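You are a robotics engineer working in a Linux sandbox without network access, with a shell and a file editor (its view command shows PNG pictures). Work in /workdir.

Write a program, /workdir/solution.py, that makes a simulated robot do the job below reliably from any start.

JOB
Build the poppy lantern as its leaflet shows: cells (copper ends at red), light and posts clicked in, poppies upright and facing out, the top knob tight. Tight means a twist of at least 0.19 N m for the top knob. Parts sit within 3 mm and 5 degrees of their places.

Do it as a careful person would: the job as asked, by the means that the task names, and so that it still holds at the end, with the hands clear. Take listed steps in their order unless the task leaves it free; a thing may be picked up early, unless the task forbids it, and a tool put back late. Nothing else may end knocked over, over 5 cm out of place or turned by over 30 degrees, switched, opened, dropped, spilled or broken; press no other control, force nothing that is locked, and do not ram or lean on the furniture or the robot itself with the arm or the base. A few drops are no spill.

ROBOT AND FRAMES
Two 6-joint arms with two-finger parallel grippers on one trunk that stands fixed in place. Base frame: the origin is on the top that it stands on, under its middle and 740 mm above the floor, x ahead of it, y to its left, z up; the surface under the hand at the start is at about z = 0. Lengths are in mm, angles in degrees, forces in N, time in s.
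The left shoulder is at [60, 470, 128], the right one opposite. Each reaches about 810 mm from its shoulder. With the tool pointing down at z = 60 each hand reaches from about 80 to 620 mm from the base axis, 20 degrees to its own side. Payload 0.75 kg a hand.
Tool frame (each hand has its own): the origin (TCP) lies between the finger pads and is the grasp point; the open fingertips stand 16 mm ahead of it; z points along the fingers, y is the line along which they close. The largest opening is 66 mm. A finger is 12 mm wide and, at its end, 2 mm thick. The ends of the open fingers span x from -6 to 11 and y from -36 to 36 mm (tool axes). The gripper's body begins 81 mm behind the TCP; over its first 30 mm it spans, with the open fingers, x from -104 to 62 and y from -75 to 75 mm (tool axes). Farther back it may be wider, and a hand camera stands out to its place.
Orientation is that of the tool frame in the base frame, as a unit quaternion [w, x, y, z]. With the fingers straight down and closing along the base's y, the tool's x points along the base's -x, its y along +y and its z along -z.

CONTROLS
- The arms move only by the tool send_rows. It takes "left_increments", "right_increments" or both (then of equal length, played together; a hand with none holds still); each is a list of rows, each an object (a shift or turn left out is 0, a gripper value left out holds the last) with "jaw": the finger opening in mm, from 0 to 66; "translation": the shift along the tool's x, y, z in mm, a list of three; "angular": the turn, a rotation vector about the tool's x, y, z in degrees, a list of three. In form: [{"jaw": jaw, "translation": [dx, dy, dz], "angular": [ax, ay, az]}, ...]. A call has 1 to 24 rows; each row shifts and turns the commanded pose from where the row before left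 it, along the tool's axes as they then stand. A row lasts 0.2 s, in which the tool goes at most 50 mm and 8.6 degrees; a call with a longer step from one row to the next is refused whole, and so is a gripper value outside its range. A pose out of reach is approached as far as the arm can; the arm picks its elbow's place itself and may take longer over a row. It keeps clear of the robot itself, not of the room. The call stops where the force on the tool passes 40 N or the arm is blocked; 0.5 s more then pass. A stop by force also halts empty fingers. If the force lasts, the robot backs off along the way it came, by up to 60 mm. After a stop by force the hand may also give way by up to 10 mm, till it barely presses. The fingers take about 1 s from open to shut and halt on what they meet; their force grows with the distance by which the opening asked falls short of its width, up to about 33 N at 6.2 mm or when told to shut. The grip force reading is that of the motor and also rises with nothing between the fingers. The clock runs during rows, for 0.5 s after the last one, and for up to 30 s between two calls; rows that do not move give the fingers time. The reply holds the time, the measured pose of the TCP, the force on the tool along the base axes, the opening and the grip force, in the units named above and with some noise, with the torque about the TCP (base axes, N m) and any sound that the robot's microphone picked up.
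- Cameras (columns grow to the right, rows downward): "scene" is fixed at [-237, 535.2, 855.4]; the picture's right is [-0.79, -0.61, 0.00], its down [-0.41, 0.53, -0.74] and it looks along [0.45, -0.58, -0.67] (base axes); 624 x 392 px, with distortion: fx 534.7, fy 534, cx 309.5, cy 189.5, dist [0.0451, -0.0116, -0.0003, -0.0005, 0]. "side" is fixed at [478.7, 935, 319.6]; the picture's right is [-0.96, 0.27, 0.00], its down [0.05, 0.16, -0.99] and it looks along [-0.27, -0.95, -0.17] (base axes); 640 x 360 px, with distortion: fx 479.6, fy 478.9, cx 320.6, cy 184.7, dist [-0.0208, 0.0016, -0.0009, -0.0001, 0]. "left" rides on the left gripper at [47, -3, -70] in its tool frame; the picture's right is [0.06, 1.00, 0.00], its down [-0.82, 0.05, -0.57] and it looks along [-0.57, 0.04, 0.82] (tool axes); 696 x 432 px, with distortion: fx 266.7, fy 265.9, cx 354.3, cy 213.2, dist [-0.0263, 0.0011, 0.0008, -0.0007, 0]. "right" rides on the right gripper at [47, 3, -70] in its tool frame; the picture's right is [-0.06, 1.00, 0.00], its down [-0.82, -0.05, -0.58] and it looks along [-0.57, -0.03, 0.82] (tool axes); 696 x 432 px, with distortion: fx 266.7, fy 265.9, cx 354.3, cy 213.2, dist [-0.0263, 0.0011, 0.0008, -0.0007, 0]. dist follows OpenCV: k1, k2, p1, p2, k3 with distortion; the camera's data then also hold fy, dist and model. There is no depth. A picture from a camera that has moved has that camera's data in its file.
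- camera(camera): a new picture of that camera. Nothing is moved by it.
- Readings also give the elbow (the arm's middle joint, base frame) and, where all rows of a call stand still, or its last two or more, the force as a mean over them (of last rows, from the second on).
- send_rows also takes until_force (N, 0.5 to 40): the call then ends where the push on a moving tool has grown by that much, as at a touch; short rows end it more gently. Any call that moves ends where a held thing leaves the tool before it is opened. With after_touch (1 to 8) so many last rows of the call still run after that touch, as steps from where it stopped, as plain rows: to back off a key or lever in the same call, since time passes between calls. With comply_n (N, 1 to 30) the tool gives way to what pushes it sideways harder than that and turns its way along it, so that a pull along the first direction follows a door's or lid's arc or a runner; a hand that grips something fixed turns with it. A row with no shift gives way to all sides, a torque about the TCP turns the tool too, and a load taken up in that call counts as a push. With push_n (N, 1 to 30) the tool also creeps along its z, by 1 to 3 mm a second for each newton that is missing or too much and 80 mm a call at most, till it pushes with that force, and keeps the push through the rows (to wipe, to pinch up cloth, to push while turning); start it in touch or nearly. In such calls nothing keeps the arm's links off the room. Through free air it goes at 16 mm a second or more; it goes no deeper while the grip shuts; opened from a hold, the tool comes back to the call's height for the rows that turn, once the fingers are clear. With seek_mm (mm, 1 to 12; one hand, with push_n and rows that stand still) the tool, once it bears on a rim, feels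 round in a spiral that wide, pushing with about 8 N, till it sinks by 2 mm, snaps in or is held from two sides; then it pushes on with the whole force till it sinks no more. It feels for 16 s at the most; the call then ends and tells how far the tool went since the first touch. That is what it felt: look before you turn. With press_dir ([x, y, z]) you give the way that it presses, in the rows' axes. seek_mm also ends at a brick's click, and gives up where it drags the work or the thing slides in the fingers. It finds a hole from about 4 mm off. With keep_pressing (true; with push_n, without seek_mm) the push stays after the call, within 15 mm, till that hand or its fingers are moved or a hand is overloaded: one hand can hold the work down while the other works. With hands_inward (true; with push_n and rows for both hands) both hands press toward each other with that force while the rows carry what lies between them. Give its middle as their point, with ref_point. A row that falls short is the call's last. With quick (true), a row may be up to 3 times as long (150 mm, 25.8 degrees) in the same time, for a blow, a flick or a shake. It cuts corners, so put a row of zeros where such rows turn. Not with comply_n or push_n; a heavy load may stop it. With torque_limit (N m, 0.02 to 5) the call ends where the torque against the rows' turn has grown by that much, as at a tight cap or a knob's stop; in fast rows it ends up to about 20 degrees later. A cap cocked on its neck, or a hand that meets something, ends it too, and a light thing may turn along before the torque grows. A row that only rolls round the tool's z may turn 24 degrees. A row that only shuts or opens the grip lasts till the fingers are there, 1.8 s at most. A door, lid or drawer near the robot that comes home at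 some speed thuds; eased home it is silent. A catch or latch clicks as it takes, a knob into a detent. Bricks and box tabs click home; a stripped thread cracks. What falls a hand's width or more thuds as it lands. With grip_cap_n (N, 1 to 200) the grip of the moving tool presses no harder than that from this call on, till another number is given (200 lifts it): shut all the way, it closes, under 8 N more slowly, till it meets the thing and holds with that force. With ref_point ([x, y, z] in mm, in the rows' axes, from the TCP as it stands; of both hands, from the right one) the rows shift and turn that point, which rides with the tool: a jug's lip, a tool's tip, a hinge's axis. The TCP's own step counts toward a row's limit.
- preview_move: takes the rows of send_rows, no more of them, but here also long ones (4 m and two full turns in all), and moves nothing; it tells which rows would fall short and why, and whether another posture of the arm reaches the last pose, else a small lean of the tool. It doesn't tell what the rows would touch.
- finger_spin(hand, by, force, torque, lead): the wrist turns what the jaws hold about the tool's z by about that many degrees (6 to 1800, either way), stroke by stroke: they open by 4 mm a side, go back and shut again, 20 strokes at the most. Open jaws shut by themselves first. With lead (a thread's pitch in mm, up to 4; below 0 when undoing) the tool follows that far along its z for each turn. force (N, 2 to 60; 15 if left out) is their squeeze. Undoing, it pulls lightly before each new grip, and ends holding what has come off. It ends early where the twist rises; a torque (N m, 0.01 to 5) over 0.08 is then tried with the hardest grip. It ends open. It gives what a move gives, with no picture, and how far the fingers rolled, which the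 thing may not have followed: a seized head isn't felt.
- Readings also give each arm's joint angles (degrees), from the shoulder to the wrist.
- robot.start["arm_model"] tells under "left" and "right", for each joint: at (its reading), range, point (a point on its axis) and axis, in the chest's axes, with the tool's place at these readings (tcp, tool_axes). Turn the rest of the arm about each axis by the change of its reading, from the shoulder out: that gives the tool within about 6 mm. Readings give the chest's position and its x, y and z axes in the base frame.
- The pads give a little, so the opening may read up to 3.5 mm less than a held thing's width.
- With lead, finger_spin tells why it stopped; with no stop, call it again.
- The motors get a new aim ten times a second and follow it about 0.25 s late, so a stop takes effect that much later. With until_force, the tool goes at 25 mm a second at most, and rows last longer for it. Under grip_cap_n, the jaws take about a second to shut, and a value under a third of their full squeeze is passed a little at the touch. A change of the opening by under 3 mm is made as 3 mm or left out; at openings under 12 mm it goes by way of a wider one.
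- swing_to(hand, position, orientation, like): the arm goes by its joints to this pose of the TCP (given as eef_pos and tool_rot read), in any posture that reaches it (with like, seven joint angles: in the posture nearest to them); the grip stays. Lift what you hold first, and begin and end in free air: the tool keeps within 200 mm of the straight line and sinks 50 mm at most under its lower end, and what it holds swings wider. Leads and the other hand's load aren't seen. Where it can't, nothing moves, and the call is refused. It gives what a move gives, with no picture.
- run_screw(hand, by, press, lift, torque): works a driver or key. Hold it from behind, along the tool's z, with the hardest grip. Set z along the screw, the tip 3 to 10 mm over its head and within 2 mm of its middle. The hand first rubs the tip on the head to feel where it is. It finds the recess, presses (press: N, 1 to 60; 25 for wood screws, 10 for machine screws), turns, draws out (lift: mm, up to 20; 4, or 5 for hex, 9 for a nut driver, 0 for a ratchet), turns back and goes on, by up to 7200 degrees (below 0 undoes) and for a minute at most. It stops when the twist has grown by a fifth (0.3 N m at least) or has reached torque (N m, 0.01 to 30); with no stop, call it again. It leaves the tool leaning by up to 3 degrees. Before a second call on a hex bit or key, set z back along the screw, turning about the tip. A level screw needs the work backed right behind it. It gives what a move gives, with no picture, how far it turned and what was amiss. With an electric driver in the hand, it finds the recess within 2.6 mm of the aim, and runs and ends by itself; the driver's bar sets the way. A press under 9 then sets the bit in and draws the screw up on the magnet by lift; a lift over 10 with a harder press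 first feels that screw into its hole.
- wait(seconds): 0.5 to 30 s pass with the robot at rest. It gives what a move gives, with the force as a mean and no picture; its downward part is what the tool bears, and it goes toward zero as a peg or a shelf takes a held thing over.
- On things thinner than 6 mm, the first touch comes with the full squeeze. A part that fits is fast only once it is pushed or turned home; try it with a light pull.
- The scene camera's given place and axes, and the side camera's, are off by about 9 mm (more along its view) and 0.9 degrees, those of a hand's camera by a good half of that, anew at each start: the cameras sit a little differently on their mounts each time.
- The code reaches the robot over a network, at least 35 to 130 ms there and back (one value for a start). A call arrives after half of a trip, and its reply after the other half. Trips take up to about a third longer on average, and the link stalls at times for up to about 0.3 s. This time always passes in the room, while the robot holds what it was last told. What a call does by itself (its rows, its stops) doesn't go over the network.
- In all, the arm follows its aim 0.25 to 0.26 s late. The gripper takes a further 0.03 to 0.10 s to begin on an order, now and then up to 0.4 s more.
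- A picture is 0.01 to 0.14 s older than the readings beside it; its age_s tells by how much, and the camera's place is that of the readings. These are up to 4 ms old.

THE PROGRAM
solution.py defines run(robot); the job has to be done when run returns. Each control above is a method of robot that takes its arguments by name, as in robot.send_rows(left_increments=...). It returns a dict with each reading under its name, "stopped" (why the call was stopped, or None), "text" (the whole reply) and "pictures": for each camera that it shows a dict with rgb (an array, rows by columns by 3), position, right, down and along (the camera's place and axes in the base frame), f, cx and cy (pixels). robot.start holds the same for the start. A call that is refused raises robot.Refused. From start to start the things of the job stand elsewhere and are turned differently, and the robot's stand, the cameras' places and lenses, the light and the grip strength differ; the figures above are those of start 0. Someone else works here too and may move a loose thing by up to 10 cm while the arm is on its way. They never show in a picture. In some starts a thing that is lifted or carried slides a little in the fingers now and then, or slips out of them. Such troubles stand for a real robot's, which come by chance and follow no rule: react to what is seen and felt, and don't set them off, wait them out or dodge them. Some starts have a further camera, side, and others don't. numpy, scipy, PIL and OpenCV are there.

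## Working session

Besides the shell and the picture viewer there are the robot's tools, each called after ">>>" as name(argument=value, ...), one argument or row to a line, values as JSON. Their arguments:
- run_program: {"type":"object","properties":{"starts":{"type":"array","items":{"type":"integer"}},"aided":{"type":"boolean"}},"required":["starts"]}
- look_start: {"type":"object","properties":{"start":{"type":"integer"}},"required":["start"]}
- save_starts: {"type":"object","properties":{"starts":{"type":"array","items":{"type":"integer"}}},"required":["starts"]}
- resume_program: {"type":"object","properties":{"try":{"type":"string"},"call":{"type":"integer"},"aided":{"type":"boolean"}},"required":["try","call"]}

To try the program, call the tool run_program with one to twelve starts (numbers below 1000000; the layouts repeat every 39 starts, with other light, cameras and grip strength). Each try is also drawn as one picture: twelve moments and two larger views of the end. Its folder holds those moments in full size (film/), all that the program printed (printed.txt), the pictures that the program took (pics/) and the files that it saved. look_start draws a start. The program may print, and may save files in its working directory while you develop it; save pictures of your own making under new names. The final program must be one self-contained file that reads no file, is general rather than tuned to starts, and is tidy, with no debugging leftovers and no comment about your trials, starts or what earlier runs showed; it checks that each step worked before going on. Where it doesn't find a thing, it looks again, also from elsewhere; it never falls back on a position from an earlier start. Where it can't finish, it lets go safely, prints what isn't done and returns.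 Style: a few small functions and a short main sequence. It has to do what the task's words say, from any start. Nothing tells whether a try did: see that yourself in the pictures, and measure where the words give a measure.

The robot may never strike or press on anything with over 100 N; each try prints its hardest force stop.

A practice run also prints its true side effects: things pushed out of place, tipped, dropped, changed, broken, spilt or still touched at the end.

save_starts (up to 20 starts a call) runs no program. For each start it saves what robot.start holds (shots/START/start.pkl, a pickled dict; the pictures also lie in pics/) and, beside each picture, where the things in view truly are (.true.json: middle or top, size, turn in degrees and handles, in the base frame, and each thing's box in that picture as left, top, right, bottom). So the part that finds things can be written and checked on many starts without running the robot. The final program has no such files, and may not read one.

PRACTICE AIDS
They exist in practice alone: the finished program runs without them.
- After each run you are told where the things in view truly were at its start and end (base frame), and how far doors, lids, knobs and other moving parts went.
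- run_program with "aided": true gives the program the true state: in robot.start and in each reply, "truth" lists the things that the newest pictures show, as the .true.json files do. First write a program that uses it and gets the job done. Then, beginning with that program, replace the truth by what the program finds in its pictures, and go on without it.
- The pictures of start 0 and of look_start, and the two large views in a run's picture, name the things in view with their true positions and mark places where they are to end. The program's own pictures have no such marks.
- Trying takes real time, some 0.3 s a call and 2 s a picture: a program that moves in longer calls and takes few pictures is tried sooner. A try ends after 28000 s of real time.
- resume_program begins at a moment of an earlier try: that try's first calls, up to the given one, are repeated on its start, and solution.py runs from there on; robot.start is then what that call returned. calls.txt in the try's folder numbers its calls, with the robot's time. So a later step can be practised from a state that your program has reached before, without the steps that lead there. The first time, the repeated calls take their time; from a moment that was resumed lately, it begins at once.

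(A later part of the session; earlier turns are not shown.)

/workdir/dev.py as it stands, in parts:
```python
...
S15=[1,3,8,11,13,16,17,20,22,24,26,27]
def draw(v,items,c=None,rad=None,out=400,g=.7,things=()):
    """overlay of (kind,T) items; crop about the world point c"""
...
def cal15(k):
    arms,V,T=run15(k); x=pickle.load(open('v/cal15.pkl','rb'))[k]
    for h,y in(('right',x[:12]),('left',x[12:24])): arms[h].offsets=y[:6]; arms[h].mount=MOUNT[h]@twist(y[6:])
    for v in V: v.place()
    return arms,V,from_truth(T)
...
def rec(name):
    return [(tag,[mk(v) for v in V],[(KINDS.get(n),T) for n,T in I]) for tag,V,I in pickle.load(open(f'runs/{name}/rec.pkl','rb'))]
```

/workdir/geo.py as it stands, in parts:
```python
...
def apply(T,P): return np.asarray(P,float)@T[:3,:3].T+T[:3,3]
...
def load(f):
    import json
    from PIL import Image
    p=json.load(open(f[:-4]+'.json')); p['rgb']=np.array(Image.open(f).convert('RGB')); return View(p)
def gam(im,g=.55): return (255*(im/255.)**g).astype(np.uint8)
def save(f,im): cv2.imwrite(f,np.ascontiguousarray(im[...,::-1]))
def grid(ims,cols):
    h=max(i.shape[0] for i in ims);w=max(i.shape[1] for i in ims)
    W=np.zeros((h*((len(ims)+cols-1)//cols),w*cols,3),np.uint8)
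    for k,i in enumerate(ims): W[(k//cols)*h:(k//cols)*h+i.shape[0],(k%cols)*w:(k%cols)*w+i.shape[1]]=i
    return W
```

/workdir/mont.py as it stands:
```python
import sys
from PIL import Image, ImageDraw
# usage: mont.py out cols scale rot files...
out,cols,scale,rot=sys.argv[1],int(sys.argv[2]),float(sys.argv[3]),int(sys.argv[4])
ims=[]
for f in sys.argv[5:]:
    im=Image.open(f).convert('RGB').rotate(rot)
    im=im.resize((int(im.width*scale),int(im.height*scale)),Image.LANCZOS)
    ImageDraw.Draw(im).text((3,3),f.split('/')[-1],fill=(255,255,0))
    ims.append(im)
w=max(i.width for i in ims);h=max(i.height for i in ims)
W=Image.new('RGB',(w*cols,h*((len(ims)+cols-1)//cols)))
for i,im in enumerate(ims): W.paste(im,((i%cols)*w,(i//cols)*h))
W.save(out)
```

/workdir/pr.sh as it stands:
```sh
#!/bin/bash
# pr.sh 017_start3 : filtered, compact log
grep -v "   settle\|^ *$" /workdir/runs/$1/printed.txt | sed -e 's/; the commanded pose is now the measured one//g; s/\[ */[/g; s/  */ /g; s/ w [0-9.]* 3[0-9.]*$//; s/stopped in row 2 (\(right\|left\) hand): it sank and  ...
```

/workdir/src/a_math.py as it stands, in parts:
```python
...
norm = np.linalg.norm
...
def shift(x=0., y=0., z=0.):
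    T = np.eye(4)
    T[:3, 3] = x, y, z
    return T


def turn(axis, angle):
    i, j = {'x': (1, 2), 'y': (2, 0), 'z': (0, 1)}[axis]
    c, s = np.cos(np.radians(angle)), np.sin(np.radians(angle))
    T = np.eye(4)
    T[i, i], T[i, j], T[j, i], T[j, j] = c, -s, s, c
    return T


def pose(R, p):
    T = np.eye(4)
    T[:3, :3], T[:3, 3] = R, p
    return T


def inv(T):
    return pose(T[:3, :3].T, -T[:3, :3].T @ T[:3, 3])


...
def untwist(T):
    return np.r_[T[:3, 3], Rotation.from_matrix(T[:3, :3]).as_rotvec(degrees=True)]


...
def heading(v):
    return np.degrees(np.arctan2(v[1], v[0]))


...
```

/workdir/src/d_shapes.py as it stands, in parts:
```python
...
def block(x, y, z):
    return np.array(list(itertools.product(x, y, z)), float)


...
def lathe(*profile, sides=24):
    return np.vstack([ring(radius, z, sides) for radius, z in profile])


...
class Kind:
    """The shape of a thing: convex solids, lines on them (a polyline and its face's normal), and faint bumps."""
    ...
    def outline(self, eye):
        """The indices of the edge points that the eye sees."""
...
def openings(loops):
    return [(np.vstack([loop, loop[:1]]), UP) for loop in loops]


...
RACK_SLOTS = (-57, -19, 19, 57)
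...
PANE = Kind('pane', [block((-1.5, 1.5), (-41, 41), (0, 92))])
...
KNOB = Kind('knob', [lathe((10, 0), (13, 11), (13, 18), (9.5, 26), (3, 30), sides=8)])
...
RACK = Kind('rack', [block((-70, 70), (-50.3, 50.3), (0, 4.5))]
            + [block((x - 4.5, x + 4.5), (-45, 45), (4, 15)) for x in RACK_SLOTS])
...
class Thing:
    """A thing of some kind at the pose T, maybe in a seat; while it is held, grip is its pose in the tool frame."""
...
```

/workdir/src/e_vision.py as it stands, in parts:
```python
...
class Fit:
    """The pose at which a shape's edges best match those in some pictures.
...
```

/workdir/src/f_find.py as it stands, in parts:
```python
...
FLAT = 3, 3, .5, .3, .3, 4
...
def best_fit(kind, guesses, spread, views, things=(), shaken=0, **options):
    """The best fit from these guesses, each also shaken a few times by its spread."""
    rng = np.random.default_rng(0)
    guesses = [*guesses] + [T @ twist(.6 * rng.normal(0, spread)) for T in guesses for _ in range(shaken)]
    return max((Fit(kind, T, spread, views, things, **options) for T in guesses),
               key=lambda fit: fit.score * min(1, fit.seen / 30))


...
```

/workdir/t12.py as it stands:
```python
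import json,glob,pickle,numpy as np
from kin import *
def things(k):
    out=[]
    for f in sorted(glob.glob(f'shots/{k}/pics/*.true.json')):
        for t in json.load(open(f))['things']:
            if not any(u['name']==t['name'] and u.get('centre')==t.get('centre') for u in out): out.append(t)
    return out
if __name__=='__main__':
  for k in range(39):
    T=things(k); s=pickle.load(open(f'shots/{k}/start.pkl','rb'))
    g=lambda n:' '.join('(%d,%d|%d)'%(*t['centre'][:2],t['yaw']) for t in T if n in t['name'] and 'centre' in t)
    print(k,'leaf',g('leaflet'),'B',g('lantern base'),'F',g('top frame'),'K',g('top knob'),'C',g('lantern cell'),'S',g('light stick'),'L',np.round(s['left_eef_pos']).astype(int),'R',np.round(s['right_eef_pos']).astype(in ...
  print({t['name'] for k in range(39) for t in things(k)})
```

```bash
cd /workdir && cat dev.py; ls; ls runs; ls shots/3 shots/3/pics; cat shots/3/pics/*scene*.true.json | head -c 2500
```

```text
# dev helpers: import the modules of src/ as one namespace
import glob,pickle,time,sys
log=lambda *a: None
keep=log
exec(''.join(open(f).read() for f in sorted(glob.glob('/workdir/src/[a-w]_*.py'))))
np.set_printoptions(suppress=True,linewidth=200,precision=2)
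from geo import gam,save,grid
from t12 import things as true_things
class Rb:
    def __init__(s,start): s.start=start
def run15(k):
    st,log=pickle.load(open(f'runs/015_start{k}/log.pkl','rb')); arms={h:Arm(Rb(st),h) for h in('right','left')}
    V=[]
    for tag,h,p,r,tr in log:
        v=View(arms[h],p); v.tag=tag; V.append(v)
    T={}
    for l in [st['truth']]+[l[4] for l in log]:
        for t in l or []:
            if 'centre' in t:
                g=T.setdefault(t['name'],[]); g[:]=[u for u in g if norm(np.subtract(u['centre'],t['centre']))>12]+[t]
    return arms,V,T
S15=[1,3,8,11,13,16,17,20,22,24,26,27]
def draw(v,items,c=None,rad=None,out=400,g=.7,things=()):
    """overlay of (kind,T) items; crop about the world point c"""
    if c is None: s=out/696; p=np.array([347.5,215.5]); W,H=out,int(432*s)
    else:
        C=apply(inv(v.T),c); p=v.pixels(C)[0]; s=out/(2*rad*v.focus[0]/max(C[2],20)); W=H=out
    im=gam(cv2.warpAffine(v.rgb,np.array([[-s,0,W/2+s*p[0]],[0,-s,H/2+s*p[1]]]),(W,H),flags=cv2.INTER_CUBIC),g)
    for n,(kind,T) in enumerate(items):
        oth=[Thing(a,b) for a,b in items if b is not T]+list(things)
        for q in v.outline(kind,T,oth)[0]: cv2.circle(im,tuple(((np.array([W,H])/2-s*(q-p))*16).astype(int).tolist()),12,[(0,255,0),(0,255,255),(255,255,0),(255,0,255)][n%4],-1,cv2.LINE_AA,4)
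    return im
def from_truth(T):
    out=[]
    for name,L in T.items():
        for t in L:
            name=t['name']; c=np.array(t['centre'],float); Y=turn('z',t['yaw']); P=shift(*c)@Y
            if name=='lantern base': out.append(Thing(BASE,P@shift(z=-c[2])))
            elif name=='top frame': out.append(Thing(FRAME,P@shift(z=-24)))
            elif name=='lantern roof': out.append(Thing(ROOF,P@shift(z=-c[2])))
            elif name=='top knob': out.append(Thing(KNOB,P@shift(z=-15)))
            elif name=='grooved post': out.append(Thing(POST,P@shift(z=-46)))
            elif name=='poppy pane': out.append(Thing(PANE,P@turn('z',-90)@shift(z=-46)))
            elif name=='lantern cell': out.append(Thing(CELL,P))
            elif name=='light stick': out.append(Thing(STICK,P@turn('y',t['tilt'])@shift(z=-24)))
    ps=[t for t in out if t.kind is POST]
    if len(ps)==4:
        c=np.mean([t.T[:3,3] for t in ps],0); d=max(ps,key=lambda t:t.T[1,3]).T[:3,3]-c
        out.append(Thing(STAND,shift(c[0],c[1])@turn('z',heading(d)-90)))
    ps=[t for t in out if t.kind is PANE]
    if len(ps)==4:
        c=np.mean([t.T[:3,3] for t in ps],0); out.append(Thing(RACK,shift(c[0],c[1])@turn('z',heading(ps[0].T[:3,0]))))
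    return out
def cal15(k):
    arms,V,T=run15(k); x=pickle.load(open('v/cal15.pkl','rb'))[k]
    for h,y in(('right',x[:12]),('left',x[12:24])): arms[h].offsets=y[:6]; arms[h].mount=MOUNT[h]@twist(y[6:])
    for v in V: v.place()
    return arms,V,from_truth(T)
KINDS={k.name:k for k in (BASE,CELL,STICK,POST,PANE,FRAME,ROOF,KNOB,STAND,RACK)}
class _A: pass
def mk(v):
    w=View.__new__(View); w.rgb=cv2.imdecode(v[0],1); w.arm=_A(); w.arm.hand,w.T,w.tool,w.focus,w.centre,w.dist,wd,w.arm.wood,w.arm.mount=v[1:]; w.fingers=hand_kind(round(wd)); w.width=wd; return w
def rec(name):
    return [(tag,[mk(v) for v in V],[(KINDS.get(n),T) for n,T in I]) for tag,V,I in pickle.load(open(f'runs/{name}/rec.pkl','rb'))]
build.sh
dev.py
dims.py
dry.py
fit.py
geo.py
kin.py
lay.py
mont.py
pics
plot.py
pr.sh
runs
shots
solution.py
src
start0
sv.py
t1.py
t10.py
t11.py
t12.py
t13.py
t14.py
t15.py
t16.py
t17.py
t18.py
t19.py
t2.py
t20.py
t21.py
t22.py
t23.py
t24.py
t25.py
t26.py
t27.py
t28.py
t29.py
t3.py
t4.py
t5.py
t6.py
t7.py
t8.py
t9.py
v
xarm.py
xrun.py
002_start1
004_start0
005_start0
006_start0
006_start2
007_start0
007_start2
007_start5
008_start0
009_start0
010_start0
011_start0
012_start0
013_start0
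014_start0
015_start1
015_start11
015_start13
015_start16
015_start17
015_start20
015_start22
015_start24
015_start26
015_start27
015_start3
015_start8
016_start0
016_start1
017_start13
017_start3
018_start13
018_start3
shots/3:
pics
start.pkl

shots/3/pics:
000_left.json
000_left.png
000_left.true.json
000_right.json
000_right.png
000_right.true.json
000_scene.json
000_scene.png
000_scene.true.json
000_side.json
000_side.png
000_side.true.json
{"time_s": 0.0, "things": [{"name": "lantern base", "centre": [190.0, -141.0, 21.0], "size": [124.0, 124.0, 41.0], "yaw": 101.0, "tilt": 0, "foot_top_z": [0.0, 41.0], "box": [365, 218, 439, 278]}, {"name": "poppy pane", "centre": [216.0, 54.0, 52.0], "size": [82.0, 3.0, 92.0], "yaw": -105.0, "tilt": 3, "foot_top_z": [6.0, 99.0], "box": [324, 254, 361, 302]}, {"name": "poppy pane", "centre": [251.0, 44.0, 52.0], "size": [82.0, 3.0, 92.0], "yaw": -105.0, "tilt": 3, "foot_top_z": [6.0, 99.0], "box": [313, 244, 349, 290]}, {"name": "poppy pane", "centre": [290.0, 33.0, 52.0], "size": [82.0, 3.0, 92.0], "yaw": -105.0, "tilt": 3, "foot_top_z": [6.0, 99.0], "box": [300, 232, 334, 279]}, {"name": "poppy pane", "centre": [325.0, 23.0, 52.0], "size": [82.0, 3.0, 92.0], "yaw": -105.0, "tilt": 3, "foot_top_z": [6.0, 99.0], "box": [290, 223, 324, 269]}, {"name": "top frame", "centre": [391.0, -300.0, 24.0], "size": [112.0, 112.0, 48.0], "yaw": -86.0, "tilt": 0, "foot_top_z": [0.0, 48.0], "box": [335, 165, 389, 203]}, {"name": "lantern roof", "centre": [346.0, -133.0, 19.0], "size": [122.0, 122.0, 37.0], "yaw": -86.0, "tilt": 0, "foot_top_z": [0.0, 37.0], "box": [305, 199, 378, 249]}, {"name": "lantern cell", "centre": [58.0, -264.0, 7.0], "size": [50.0, 14.0, 14.0], "yaw": -33.0, "tilt": 0, "foot_top_z": [0.0, 14.0], "box": [474, 235, 493, 254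]}, {"name": "lantern cell", "centre": [243.0, -282.0, 17.0], "size": [50.0, 14.0, 14.0], "yaw": -93.0, "tilt": 8, "foot_top_z": [9.0, 25.0], "box": [406, 198, 422, 212]}, {"name": "light stick", "centre": [433.0, -436.0, 10.0], "size": [21.0, 21.0, 72.0], "yaw": 36.0, "tilt": 92, "foot_top_z": [-2.0, 22.0], "box": [367, 149, 393, 156]}, {"name": "grooved post", "centre": [292.0, -261.0, 65.0], "size": [16.0, 16.0, 115.0], "yaw": -93.0, "tilt": 0, "foot_top_z": [7.0, 122.0], "box": [387, 165, 400, 203]}, {"name": "grooved post", "centre": [290.0, -300.0, 65.0], "size": [16.0, 16.0, 115.0], "yaw": -93.0, "tilt": 0, "foot_top_z": [7.0, 122.0], "box": [397, 157, 409, 195]}, {"name": "grooved post", "centre": [287.0, -339.0, 65.0], "size": [16.0, 16.0, 115.0], "yaw": -93.0, "tilt": 0, "foot_top_z": [7.0, 122.0], "box": [406, 150, 418, 189]}, {"name": "grooved post", "centre": [285.0, -378.0, 65.0], "size": [16.0, 16.0, 115.0], "yaw": -93.0, "tilt": 0, "foot_top_z": [7.0, 122.0], "box": [415, 144, 428, 181]}, {"name": "top knob", "centre": [430.0, -33.0, 15.0], "size": [26.0, 26.0, 30.0], "yaw": -107.0, "tilt": 0, "foot_top_z": [0.0, 3
```

```bash
cd /workdir && ./pr.sh 018_start3 170 | grep -n "PICK poppy\|PICK pane" ; ./pr.sh 018_start3 170 | awk '/PICK pane/{c++} c>=1' | grep -v "^ z" | head -90
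```

```text
165:PICK pane right lean 3.02 True call 307
197:PICK pane right lean 2.99 True call 352
228:PICK pane right lean 2.36 True call 392
260:PICK pane right lean 1.76 True call 436
PICK pane right lean 3.02 True call 307
 locate rack 0.59 401.81 [-0.34 -0.55 -1.12 -0.16 0.15 -0.17]
 locate pane 0.73 106.69 [0.3 0.51 0.18 0.04 -0.16 0.12]
 locate pane 0.7 218.15 [0.35 0.48 0.1 0.15 -0.26 0.09]
 down [-0.08 -0.05 0.1 ] [-0.96 0.84 -0.19] F [1.6 4.9 4.4] w 17.2 0.0
 shut [-0.08 -0.05 0.01] [-0.05 0.34 -0.58] F [4.4 12.5 10. ]
 up [-0.85 0.22 -0.43] [-0.49 -1.87 -5.48] F [-6.6 -22.8 -5.6] w 2.0 33.1 [-0. -0.28 -0.55 0.01 -0.08 -0.43] [0. 0.28 -7.96 -0.01 7.68 -0.37]
 grip 0.72 105.16 [0.33 -0.26 1.5 0.02 0.3 0.09] [0.18 0.28 0.47 0.19 0.1 0.13]
PLACE lean 0.5 True call 319
 locate base 0.7 366.46 [-0.47 -0.36 0. -0.18 0.38 -0.39]
 anchor left 0.75 174.0 [0.13 -0.04 -0.52 -0.07 0.15 -0.04]
 anchor right 0.65 195.24 [-0.25 0.09 0.46 -0.01 -0.05 0.04]
 grip 0.73 282.91 [0.04 -0.01 -1.06 0.11 -0.23 -0.18] [0.16 0.17 0.17 0.12 0.1 0.13]
 open [-0.47 0.27 -0.2 ] [-0.18 -0.92 -2.69] F [-0.9 -4.5 1.1] w 17.0 0.1
 placed 0.72 214.65 [-0.25 1.16 -0.01 -0.43 -0.44 -0.1 ]
PICK pane right lean 2.99 True call 352
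 locate rack 0.55 374.83 [1.22 1.39 -1.08 -0.23 0.23 0.71]
 locate pane 0.67 105.2 [-0.6 0.23 0.28 0.18 0.19 0.16]
 locate pane 0.64 197.98 [-0.19 0.11 0.19 0.11 0.02 0.21]
 down [0.28 0.11 -0.15] [-0.91 0.41 0.56] F [1.2 4.7 4.5] w 17.0 0.1
 shut [0.28 0.11 -0.24] [-0.31 0.11 0.36] F [1.8 4.3 6.6]
 up [-0.43 0.29 -0.28] [-1.53 -1.3 -3.63] F [-6.7 -22.4 -6.2] w 2.0 33.2 [-0.06 0.07 -0.82 -0.14 0.23 -0.36] [0. 0.17 -7.77 -0. 7.58 -0.45]
 grip 0.74 103.44 [0.8 -0.09 2.51 -0.01 0.09 -0.2 ] [0.19 0.28 1.32 0.19 0.12 0.13]
PLACE lean 0.2 True call 364
 locate base 0.68 399.72 [-0.17 -0.18 -0.06 -0.23 -0.11 0.01]
 anchor left 0.69 180.14 [-0.12 -0.01 -0.22 -0.03 -0.03 0.05]
 anchor right 0.68 218.11 [0.03 -0.01 0.35 0.02 0.02 -0.06]
 grip 0.75 230.99 [-0.09 -0.62 -0.3 -0.1 -0.17 -0.08] [0.16 0.22 0.3 0.16 0.09 0.11]
 open [-0.43 0.16 -0.27] [-0.33 -0.76 -1.7 ] F [1.2 1.9 4. ] w 17.0 0.1
 placed 0.69 223.34 [0.66 -0.61 1.26 0.01 -0.05 -0.04]
PICK pane right lean 2.36 True call 392
 locate rack 0.61 458.97 [1.26 1.5 -1.55 -0.44 0.16 0.22]
 locate pane 0.63 111.78 [-3.76 0.02 0.25 0.65 0.11 0.28]
 locate pane 0.61 212.95 [0.1 0.04 0.22 0.04 -0.15 0.12]
 down [-0.08 -0.21 -0.14] [-0.89 -0.23 -0.5 ] F [3.4 5.5 4.3] w 17.0 0.1
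 shut [-0.12 0.04 -0.14] [-1.99 0.16 -0.91] F [-6.5 -12.7 0.7]
 up [-1.02 0.65 0.03] [-2.23 -0.27 -9.63] F [-11.3 -22.7 -5.5] w 2.0 33.3 [-0.14 -0.82 -0.34 -0.15 -0.04 -0.13] [0. 0.63 -8.63 0.01 7.99 0.31]
 grip 0.61 134.33 [2.27 0.41 0.58 0.98 -1.98 -0.12] [0.19 0.26 0.47 0.19 0.11 0.12]
PLACE lean 1.97 True call 404
 locate base 0.64 264.04 [0.53 -0.17 0.01 0.06 0.2 -0.01]
 anchor left 0.74 128.87 [0.3 0.13 0.09 0.03 -0.05 -0.07]
 anchor right 0.55 139.93 [-0.34 -0.19 -0.17 0.05 0.01 0.06]
 grip 0.66 301.13 [-0.12 -0.93 0.83 -0.39 0.08 0.02] [0.15 0.16 0.17 0.11 0.1 0.11]
 open [0.08 0.12 -0.16] [-0.72 1. -1.47] F [0.7 0.8 4.5] w 17.2 0.1
 placed 0.76 231.67 [0.06 -0.64 -0.91 -0.29 0.38 -0.18]
PICK pane right lean 1.76 True call 436
 locate rack 0.6 548.22 [1.36 1.19 -0.94 -0.15 0.31 0.07]
 locate pane 0.53 148.8 [2.86 -0.35 -0.04 1.41 1. 0.32]
 locate pane 0.5 312.61 [-0.07 -0.22 0.11 0.06 0.12 -0.05]
 down [0.25 -0.12 0.26] [-2.67 3.14 4.12] F [0.9 4.2 5.6] w 16.9 0.1
 shut [0.27 0.04 0.11] [-0.67 1.83 2.51] F [-0.9 -2.1 1.8] w 0.0 25.7
 up [-0.81 0.51 0.01] [-1.42 -0.04 -11.39] F [-12.4 -24.2 -7. ] w 0.0 25.6 [-0.1 -0.52 -1.23 -0.09 0.79 -0.1 ] [0. 1.27 -9.85 -0. 8.59 -0.01]
 grip 0.57 85.34 [-0.38 1. -0.55 0.27 0.56 0.35] [0.2 0.26 1.69 0.18 0.13 0.22]
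PLACE lean 1.17 True call 450
 locate base 0.69 268.69 [-0.28 -0.19 -0. -0.08 -0.16 -0.03]
 anchor left 0.71 136.64 [0.11 0.12 0.05 0.04 0.03 0.02]
 anchor right 0.65 135.11 [-0.17 -0.17 0.32 0.05 -0.06 -0.01]
 grip 0.31 239.9 [2.38 1.19 -0.53 -1.07 -1.8 -1.15] [0.18 0.49 0.32 0.36 0.13 0.17]
 open [0.67 0.05 0.45] [-0.26 1.57 -62.74] F [2. 2.9 8.4] w 17.0 0.0
 placed 0.41 134.54 [-4. 1.21 -2.21 0.14 0.4 0.71]
PICK top frame right lean 0.17 True call 499
 locate top frame 0.65 460.9 [-0.27 0.22 -0.78 -0.07 0.13 -0.1 ]
 locate top frame 0.61 732.7 [0.18 0.03 -0.11 0.01 0.22 0.07]
 down [0.1 0.38 0.16] [0.03 0.75 -0.44] F [2. 0.5 4.8] w 32.0 0.0
 shut [0.25 0.33 0.17] [-0.28 0.35 -1.34] F [3.8 1.3 7.2]
 up [-0.28 0.83 -0.15] [-2.81 -0. -2.57] F [0.6 0.3 -8.5] w 20.2 33.1 [-0.12 -0.34 -0.08 -0.16 -0.44 -0.19] [0. -3.17 -2.11 0.01 5.29 -0.01]
 grip 0.62 341.96 [-0.45 1. -0.58 0.49 -0.29 0.02] [0.15 0.15 0.16 0.1 0.11 0.09]
PLACE lean 0.54 True call 512
 locate base 0.78 135.5 [0.01 0.65 0.01 0.22 0.09 -0.07]
 anchor left 0.77 136.95 [0.07 0.03 0.09 0.1 0.04 0. ]
 anchor right 0 0 [0. 0. 0. 0. 0. 0.]
 grip 0.65 803.43 [-0.1 0.53 -3.71 0.23 -0.11 0.19] [0.11 0.13 0.12 0.08 0.08 0.08]
 open [-0.19 0.15 -0.01] [-0.92 0.16 -2.74] F [-1.2 -2.5 0.9] w 32.2 0.0
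 placed 0.65 935.68 [0.34 -0.62 0.63 0.07 -0.31 0.04]
PICK roof right lean 0.46 True call 530
 locate roof 0.72 211.24 [-0.57 -0.23 0.3 0.27 -0.11 -0. ]
 locate roof 0.68 296.91 [-0.14 -0.19 0. -0.02 -0.05 0.21]
 down [-0.14 0.17 -0.34] [0.24 -0.4 0.9 ] F [1.2 1.1 4.4] w 39.2 0.1
 shut [-0.14 0.17 -0.34] [0.24 -0.31 0.59] F [2. 1.4 6.9]
 up [-0.91 0.69 -0.14] [-1.74 -3.14 -3.95] F [1.3 0.4 -7.2] w 26.3 33.1 [0.06 -0.37 -0.22 0.06 -0.55 -0.1 ] [0. -2.42 -2.41 0.01 4.82 -0.01]
 grip 0.64 169.41 [-0.16 0.3 -0.56 0.03 -0.48 0.11] [0.16 0.16 0.17 0.12 0.13 0.11]
PLACE lean 0.85 True call 542
 locate base 0.76 106.43 [-0.45 -0.36 -0.33 -0.04 -0.04 -0.1 ]
 anchor left 0.76 107.03 [0.13 -0.01 0.1 0.07 0.04 0.01]
 anchor right 0 0 [0. 0. 0. 0. 0. 0.]
 grip 0.54 443.72 [0.4 0.33 0.29 0.02 0.55 -0.11] [0.13 0.14 0.13 0.09 0.09 0.09]
 open [0.12 -0.13 -0.05] [-0.2 0.56 -1.71] F [-0.1 -2. 1.3] w 39.4 0.0
 placed 0.63 463.91 [1.55 -0.83 0.27 -0.05 -0.44 -0.12]
PICK knob right lean 0.26 True call 569
 locate knob 0.43 56.19 [1.18 1.37 0.11 0.25 -0.22 8.55]
```

```bash
cd /workdir && cat > t30.py <<'E'
from dev import *
R=rec('018_start3')
ims=[]
P=[r for r in R if r[0]=='pick' and r[2][0][0] is PANE]
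for tag,V,I in P[2:4]:
    for v in V: ims.append(draw(v,I,apply(I[0][1],(0,0,60)),90,480))
save(grid(ims,2),'v/a.png') if False else cv2.imwrite('v/a.png',np.vstack([np.hstack(ims[:2]),np.hstack(ims[2:])])[...,::-1])
E
OMP_NUM_THREADS=1 python t30.py; cat geo.py | grep -n "def " 
```

```text
5:def rot(axis,deg): return Rot.from_euler(axis,deg,degrees=True).as_matrix()
6:def pose(R=np.eye(3),p=(0,0,0)):
8:def inv(T): return pose(T[:3,:3].T,-T[:3,:3].T@T[:3,3])
9:def apply(T,P): return np.asarray(P,float)@T[:3,:3].T+T[:3,3]
10:def twist(v): return pose(Rot.from_rotvec(v[3:],degrees=True).as_matrix(),v[:3])
11:def untwist(T): return np.r_[T[:3,3],Rot.from_matrix(T[:3,:3]).as_rotvec(degrees=True)]
12:def tool(r,h):
15:    def __init__(s,p):
20:    def pix(s,C):
24:    def project(s,P): return s.pix(apply(inv(s.T),P))
25:    def rays(s,uv):
28:    def on_plane(s,uv,z):
31:    def rectify(s,T,half,scale):
35:def load(f):
39:def gam(im,g=.55): return (255*(im/255.)**g).astype(np.uint8)
40:def save(f,im): cv2.imwrite(f,np.ascontiguousarray(im[...,::-1]))
41:def grid(ims,cols):
```

View /workdir/v/a.png

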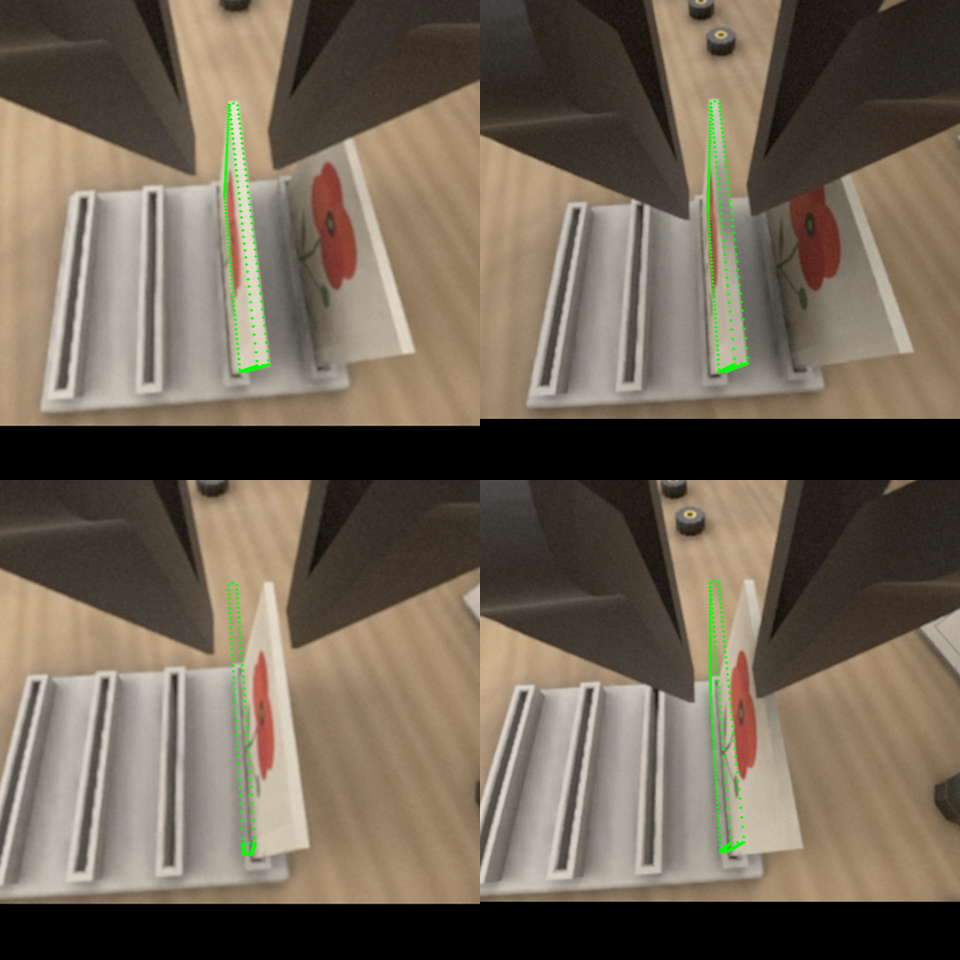

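```bash
cd /workdir && python - <<'E'
import json,glob,collections
c=collections.Counter()
for f in glob.glob('shots/*/pics/*.true.json'):
    for t in json.load(open(f))['things']: c[t['name']]+=1
print(c)
E
ls runs/018_start3 runs/018_start3/film; python mont.py v/a.png 2 1 0 runs/018_start3/pics/$(ls runs/018_start3/pics | grep png | sed -n 4p) runs/018_start3/pics/$(ls runs/018_start3/pics | grep png | sed -n 5p) runs/018_start3/pics/$(ls runs/018_start3/pics | grep png | sed -n 8p) runs/018_start3/pics/$(ls runs/018_start3/pics | grep png | sed -n 9p)
```

```text
Counter({'poppy pane': 624, 'grooved post': 624, 'lantern cell': 312, 'lantern base': 156, 'top frame': 156, 'lantern roof': 156, 'light stick': 156, 'top knob': 156, 'panel rack': 84, 'spacer sleeve': 48, 'fan guard': 12, 'parts stand': 8, 'lantern leaflet': 4})
runs/018_start3:
calls.txt
film
film.png
pics
printed.txt
rec.pkl
solution.py

runs/018_start3/film:
00_0s.png
01_43s.png
02_82s.png
03_113s.png
04_181s.png
05_256s.png
06_357s.png
07_497s.png
08_684s.png
09_803s.png
10_941s.png
11_1064s.png
```

View /workdir/v/a.png

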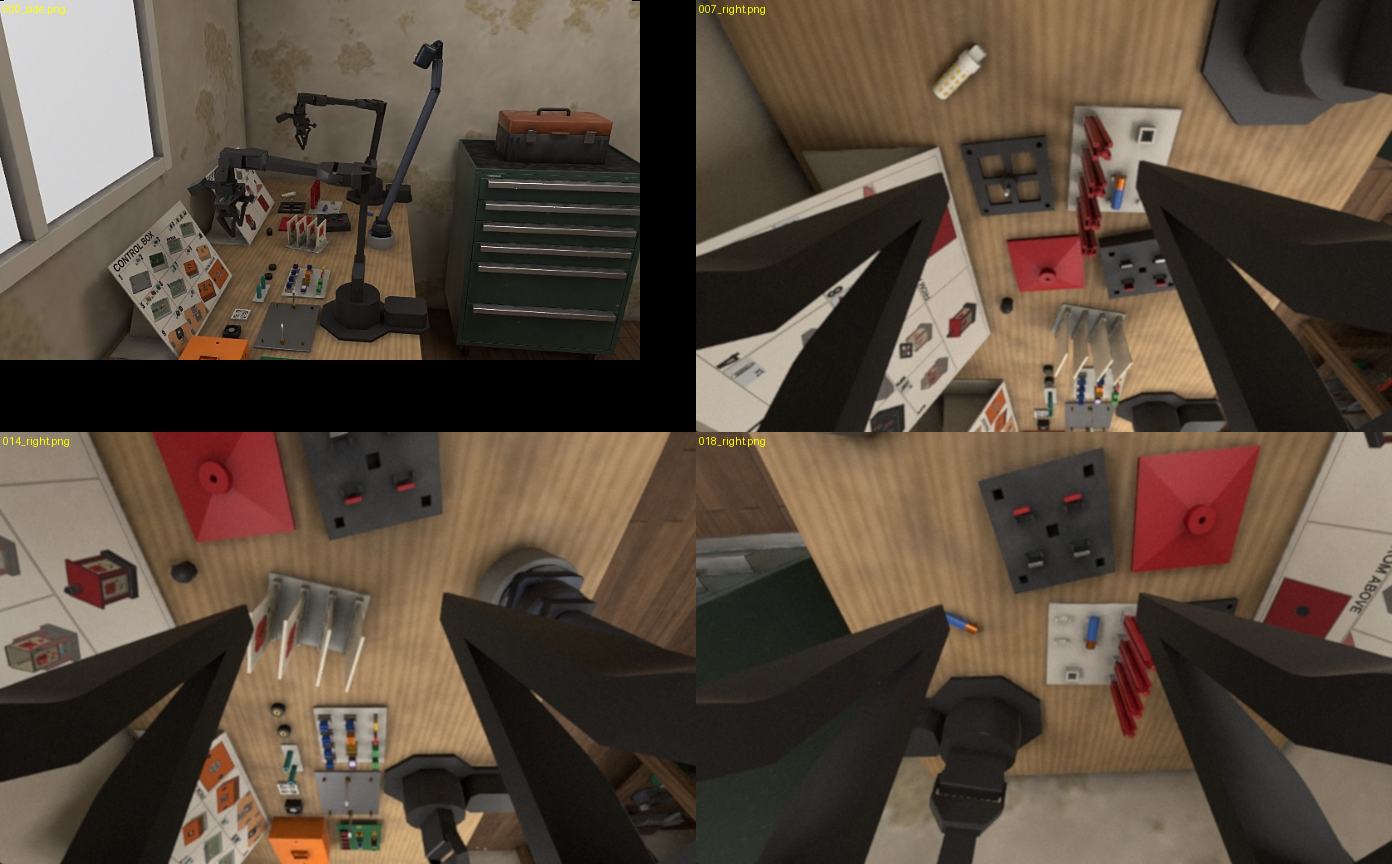

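```bash
cd /workdir && cat > t31.py <<'E'
from dev import *
import json
ims=[]
for k in (3,1,8,13):
    arms,V,T=cal15(k)
    kn=[t for t in T if t.kind is KNOB][0]
    vs=sorted(V,key=lambda v:-v.outline(KNOB,kn.T,[t for t in T if t is not kn])[2].sum())[:3]
    for v in vs: ims.append(draw(v,[],kn.middle,22,250,.5))
from PIL import Image
f=sorted(glob.glob('runs/018_start3/pics/*right.png'))[-1]; im=np.array(Image.open(f).convert('RGB'))[::-1,::-1]
big=gam(cv2.resize(im[216-90:216+70,348-80:348+80],(750,750),interpolation=cv2.INTER_CUBIC),.5)
save('v/a.png',np.hstack([grid(ims,4),big]))
E
OMP_NUM_THREADS=1 python t31.py
```

```text
(no output)
```

View /workdir/v/a.png

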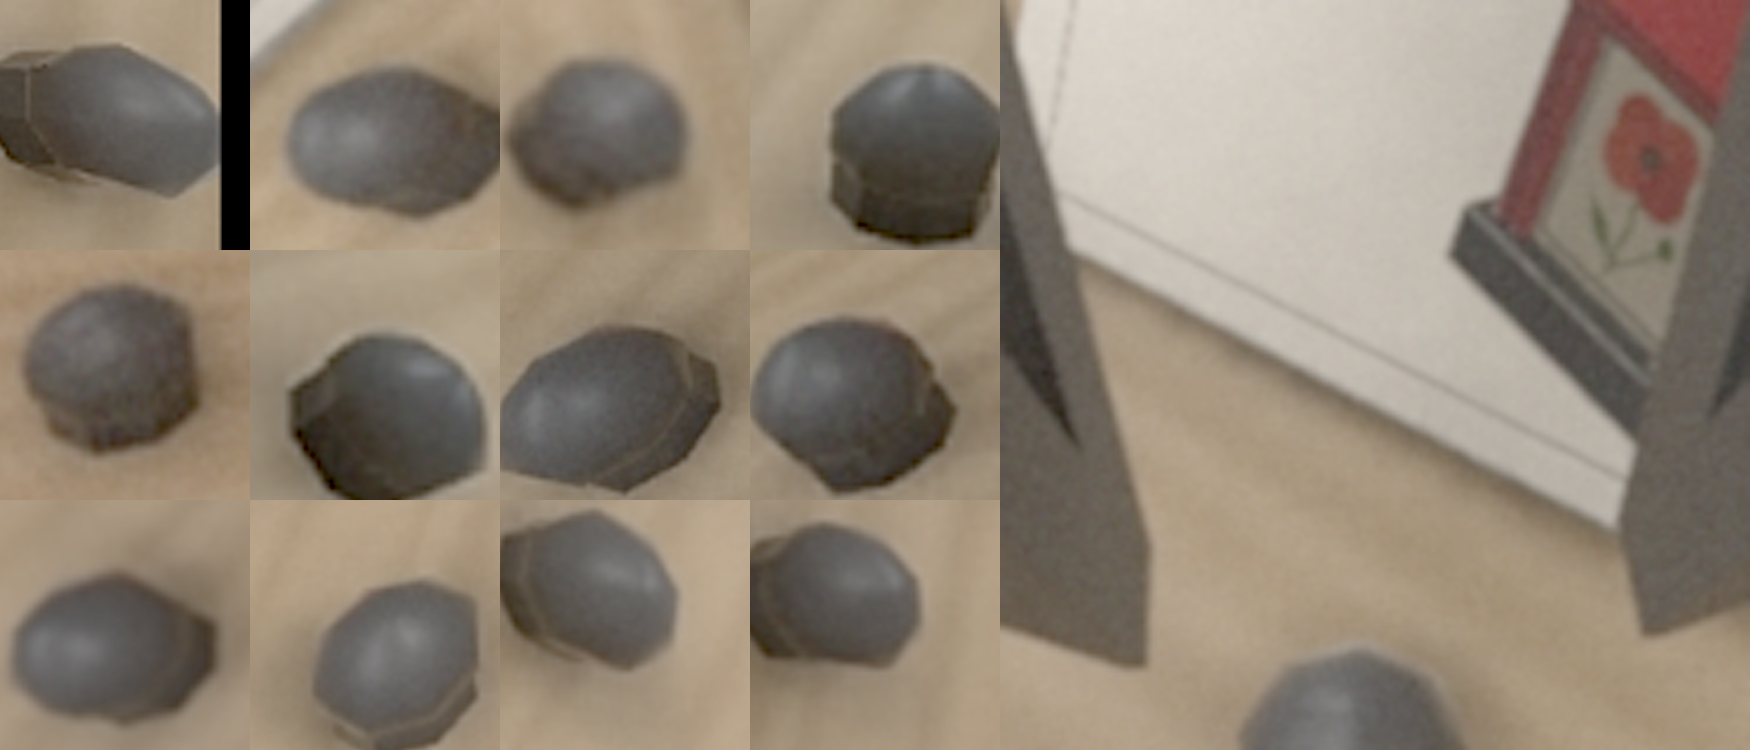

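```bash
cd /workdir && cat > t32.py <<'E'
from dev import *
import dev
data=[]
for k in S15:
    arms,V,T=cal15(k)
    kn=[t for t in T if t.kind is KNOB][0]; oth=[t for t in T if t is not kn]
    vs=sorted(V,key=lambda v:norm(v.T[:3,3]-kn.middle)+1e4*(v.outline(KNOB,kn.T,oth)[2].sum()<25))[:4]
    f=best_fit(KNOB,[kn.T@turn('z',a) for a in (0,15,30)],(2,2,.01,.01,.01,10),vs,oth)
    data.append([vs,oth,f.T]); print(k,f.score,untwist(inv(kn.T)@f.T))
def make(p):
    r0,z1,r1,z2,r2,z3,r3,z4,r4=p
    return Kind('knob',[lathe((r0,0),(r0,z1+1),sides=8),lathe((r1,z1),(r1,z2),(r2,z3),(r3,z4),(r4,30),sides=8)],step=1.5)
def score(p,refit=False):
    K=make(p); s=0
    for d in data:
        f=Fit(K,d[2],(1,1,.01,.01,.01,10),d[0],(),(2.5,2.),.3); s+=f.score
        if refit: d[2]=f.T
    return s/len(data)
p=np.array([12,11,13,17,10.5,23,6,28,2.]); best=score(p,True); print(best)
for st in (1.5,1,1,.5,.5):
    for i in range(len(p)):
        for d in (st,-st):
            q=p.copy(); q[i]+=d
            try: s=score(q)
            except Exception: continue
            if s>best: p,best=q,s; break
    best=score(p,True); print(p,best,flush=True)
K=make(p)
save('v/a.png',grid([draw(v,[(K,d[2])],apply(d[2],(0,0,15)),26,250,.5) for d in data[:9] for v in d[0][:2]],6))
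E
OMP_NUM_THREADS=1 timeout 570 python t32.py
```

```text
1 0.3707186948324055 [-1.99  4.11 -0.   -0.   -0.    6.19]
3 0.4333409725888431 [ 1.62 -3.73 -0.   -0.   -0.   12.9 ]
8 0.43676052078900807 [ 1.59 -3.86 -0.    0.   -0.   32.  ]
11 0.3833137922513205 [-3.03  2.63 -0.    0.   -0.    6.15]
13 0.2820415456300378 [ 0.77  0.3  -0.   -0.   -0.   28.14]
16 0.3941214603495482 [-2.09  3.83 -0.   -0.   -0.    1.98]
17 0.5153768056013243 [ 3.37 -1.23  0.    0.    0.    1.57]
20 0.4550328372389163 [ 0.34  0.12 -0.    0.    0.   37.27]
22 0.5005069619754424 [-0.87 -0.44  0.   -0.   -0.    1.71]
24 0.3894828043003042 [-1.67 -1.94 -0.   -0.    0.   43.53]
26 0.3287344862806218 [ 0.93 -0.7   0.    0.    0.   32.03]
27 0.4594839508879146 [ 3.13  3.25 -0.   -0.    0.    2.31]
0.4746184447700908
[12.  12.5 13.  18.5 10.5 23.   6.  28.   0.5] 0.5239166902884683
[12.  13.5 13.  18.5 10.5 23.   6.  28.  -0.5] 0.5270202138449086
[12.  12.5 13.  18.5 10.5 23.   6.  28.  -0.5] 0.532868508404588
[12.  12.  13.  18.5 10.5 23.   5.5 28.  -0.5] 0.5349643838235195
[12.  11.5 13.  18.5 10.5 23.   5.5 28.  -0.5] 0.5413111825355138
```

View /workdir/v/a.png

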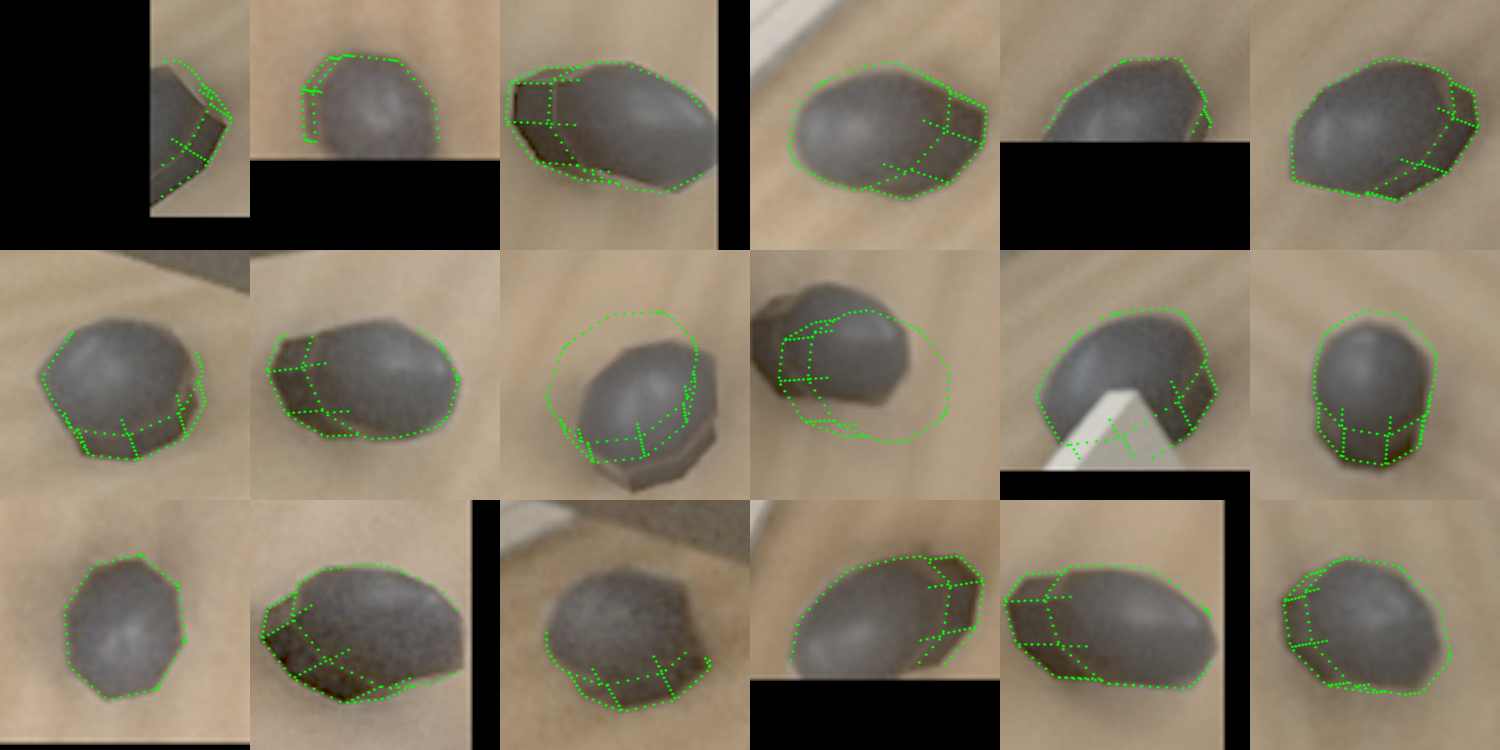

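```bash
cd /workdir && cat > t33.py <<'E'
from dev import *
data=[]
for name in '018_start3','018_start13','017_start3':
    R=rec(name); P=[r for r in R if r[0]=='pick' and r[2][0][0] is PANE]
    for n,(tag,V,I) in enumerate(P):
        T=I[0][1]; Y=pose(turn('z',heading(T[:2,0]))[:3,:3],T[:3,3]*(1,1,0))
        f=best_fit(RACK,[Y@shift(x+d) for x in RACK_SLOTS for d in (-6,0,6)],FLAT,V,[Thing(PANE,T)]); print(name,n,f.score,f.seen,untwist(inv(Y)@f.T))
        oth=[Thing(PANE,f.T@shift(x,0,6)) for x in RACK_SLOTS if (x<apply(inv(f.T),T[:3,3])[0]-10)]+[Thing(PANE,T)]
        if name=='018_start3' : data.append([V,oth,f.T])
def make(p):
    hx,hy,t,ox,oy,top,ix,iy,pitch=p; S=pitch*np.array([-1.5,-.5,.5,1.5])
    return Kind('rack',[block((-hx,hx),(-hy,hy),(0,t))]+[block((x-ox,x+ox),(-oy,oy),(t-.5,top)) for x in S],
        openings([np.array([(x-ix,-iy,top),(x+ix,-iy,top),(x+ix,iy,top),(x-ix,iy,top)]) for x in S]))
def score(p,refit=False):
    K=make(p); s=0
    for d in data:
        f=Fit(K,d[2],(1,1,2,.5,.5,1),d[0],d[1],(3,2.),.3); s+=f.score
        if refit: d[2]=f.T
    return s/len(data)
p=np.array([70,50.3,4.5,4.5,45,15,2,42,38.]); best=score(p,True); print(best)
for st in (1.5,1,.6,.6,.3,.3):
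    for i in range(len(p)):
        for d in (st,-st):
            q=p.copy(); q[i]+=d*(.3 if i==8 else 1)
            try: s=score(q)
            except Exception: continue
            if s>best: p,best=q,s; break
    best=score(p,True); print(p,best,flush=True)
K=make(p)
save('v/a.png',grid([draw(d[0][1],[(K,d[2])],apply(d[2],(0,0,5)),95,600,.8,d[1]) for d in data[2:4]],2))
E
OMP_NUM_THREADS=1 timeout 570 python t33.py
```

```text
018_start3 0 0.4520343405211403 1139.3451716149739 [-57.49  -0.57  -0.52  -0.13   0.57   0.01]
018_start3 1 0.43395596433215045 1080.3521911027765 [-19.37  -0.28  -2.03   0.01   0.45  -0.11]
018_start3 2 0.5192689584924283 1048.3407325467915 [19.06  0.06 -0.85  0.21  1.08 -0.07]
018_start3 3 0.43319087354500296 1087.7409666750366 [50.03  1.09  0.42 -0.16  0.39  0.12]
018_start13 0 0.40846180353915507 1124.6160348860265 [-12.1    0.69  -0.25   0.48  -0.12   0.06]
018_start13 1 0.46388746937854886 997.7055591641889 [25.65 -0.11 -0.38 -0.28  0.06 -0.13]
017_start3 0 0.4368258559120007 1190.2121760187279 [-56.43  -0.02   0.03  -0.15  -0.24  -0.06]
0.4977598069486252
[70.  48.8  6.   4.5 45.  15.   2.  40.5 38. ] 0.5124601349896003
[69.  49.8  5.   5.5 45.  16.   3.  39.5 37.7] 0.5893438767051279
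[68.4 49.8  5.6  5.5 45.6 16.   3.  40.1 37.7] 0.6131423686380466
[69.   49.8   5.    5.5  45.6  16.    3.   40.7  37.88] 0.6199375677355603
[69.   50.1   5.    5.5  45.6  16.    2.7  40.7  37.88] 0.6300461020963344
[69.   50.1   5.3   5.5  45.6  16.3   2.7  40.4  37.88] 0.6308507533420262
```

View /workdir/v/a.png

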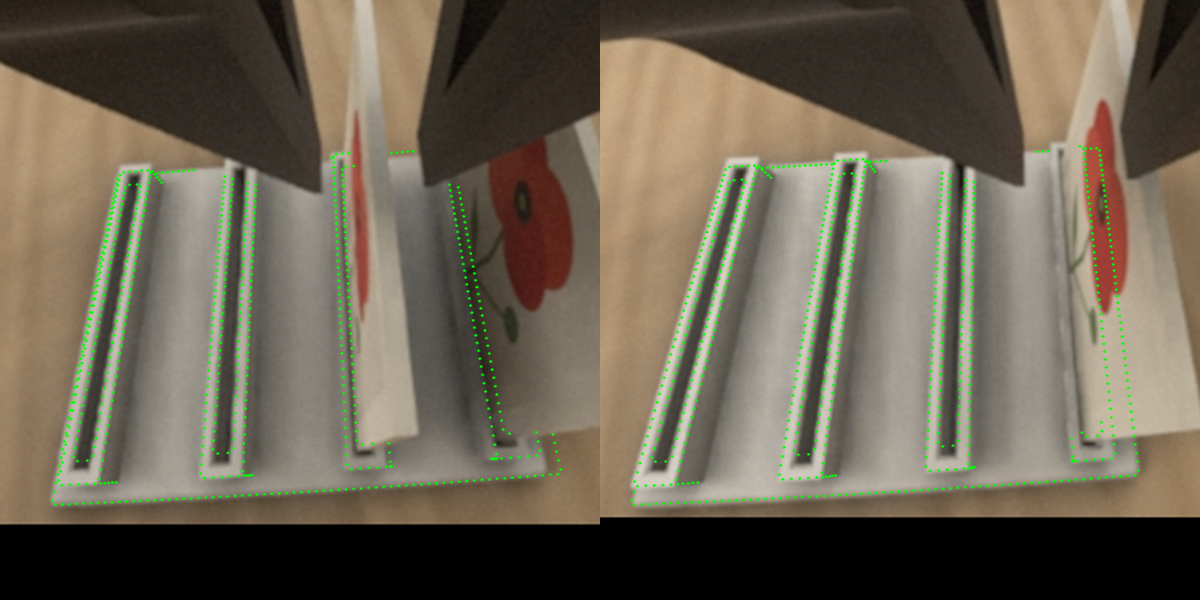

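```bash
cd /workdir && sed -i 's/^p=np.array(\[70.*/p=np.array([69,50.1,5.3,5.2,45.6,16,2.3,42.3,38.])\nfor d in data: d[2]=best_fit(make(p),[d[2]],(4,3,2,.5,.5,2),d[0],d[1],shaken=15).T\nbest=score(p,True); print(best)/; s/for st in (1.5,1,.6,.6,.3,.3)/for st in (.6,.6,.3,.3)/' t33.py && OMP_NUM_THREADS=1 timeout 570 python t33.py | tail -5
```

```text
0.5932992055075204
[69.  50.1  5.9  5.2 45.6 15.4  2.9 42.9 38. ] 0.6228224868682254
[69.   50.1   5.3   5.2  45.6  15.4   2.9  42.9  37.82] 0.6256879667256192
[68.7  50.1   5.    5.5  45.6  15.7   2.6  43.2  37.73] 0.63920233116504
[68.7  50.1   5.    5.5  45.6  16.    2.6  42.9  37.73] 0.6409513574730916
```

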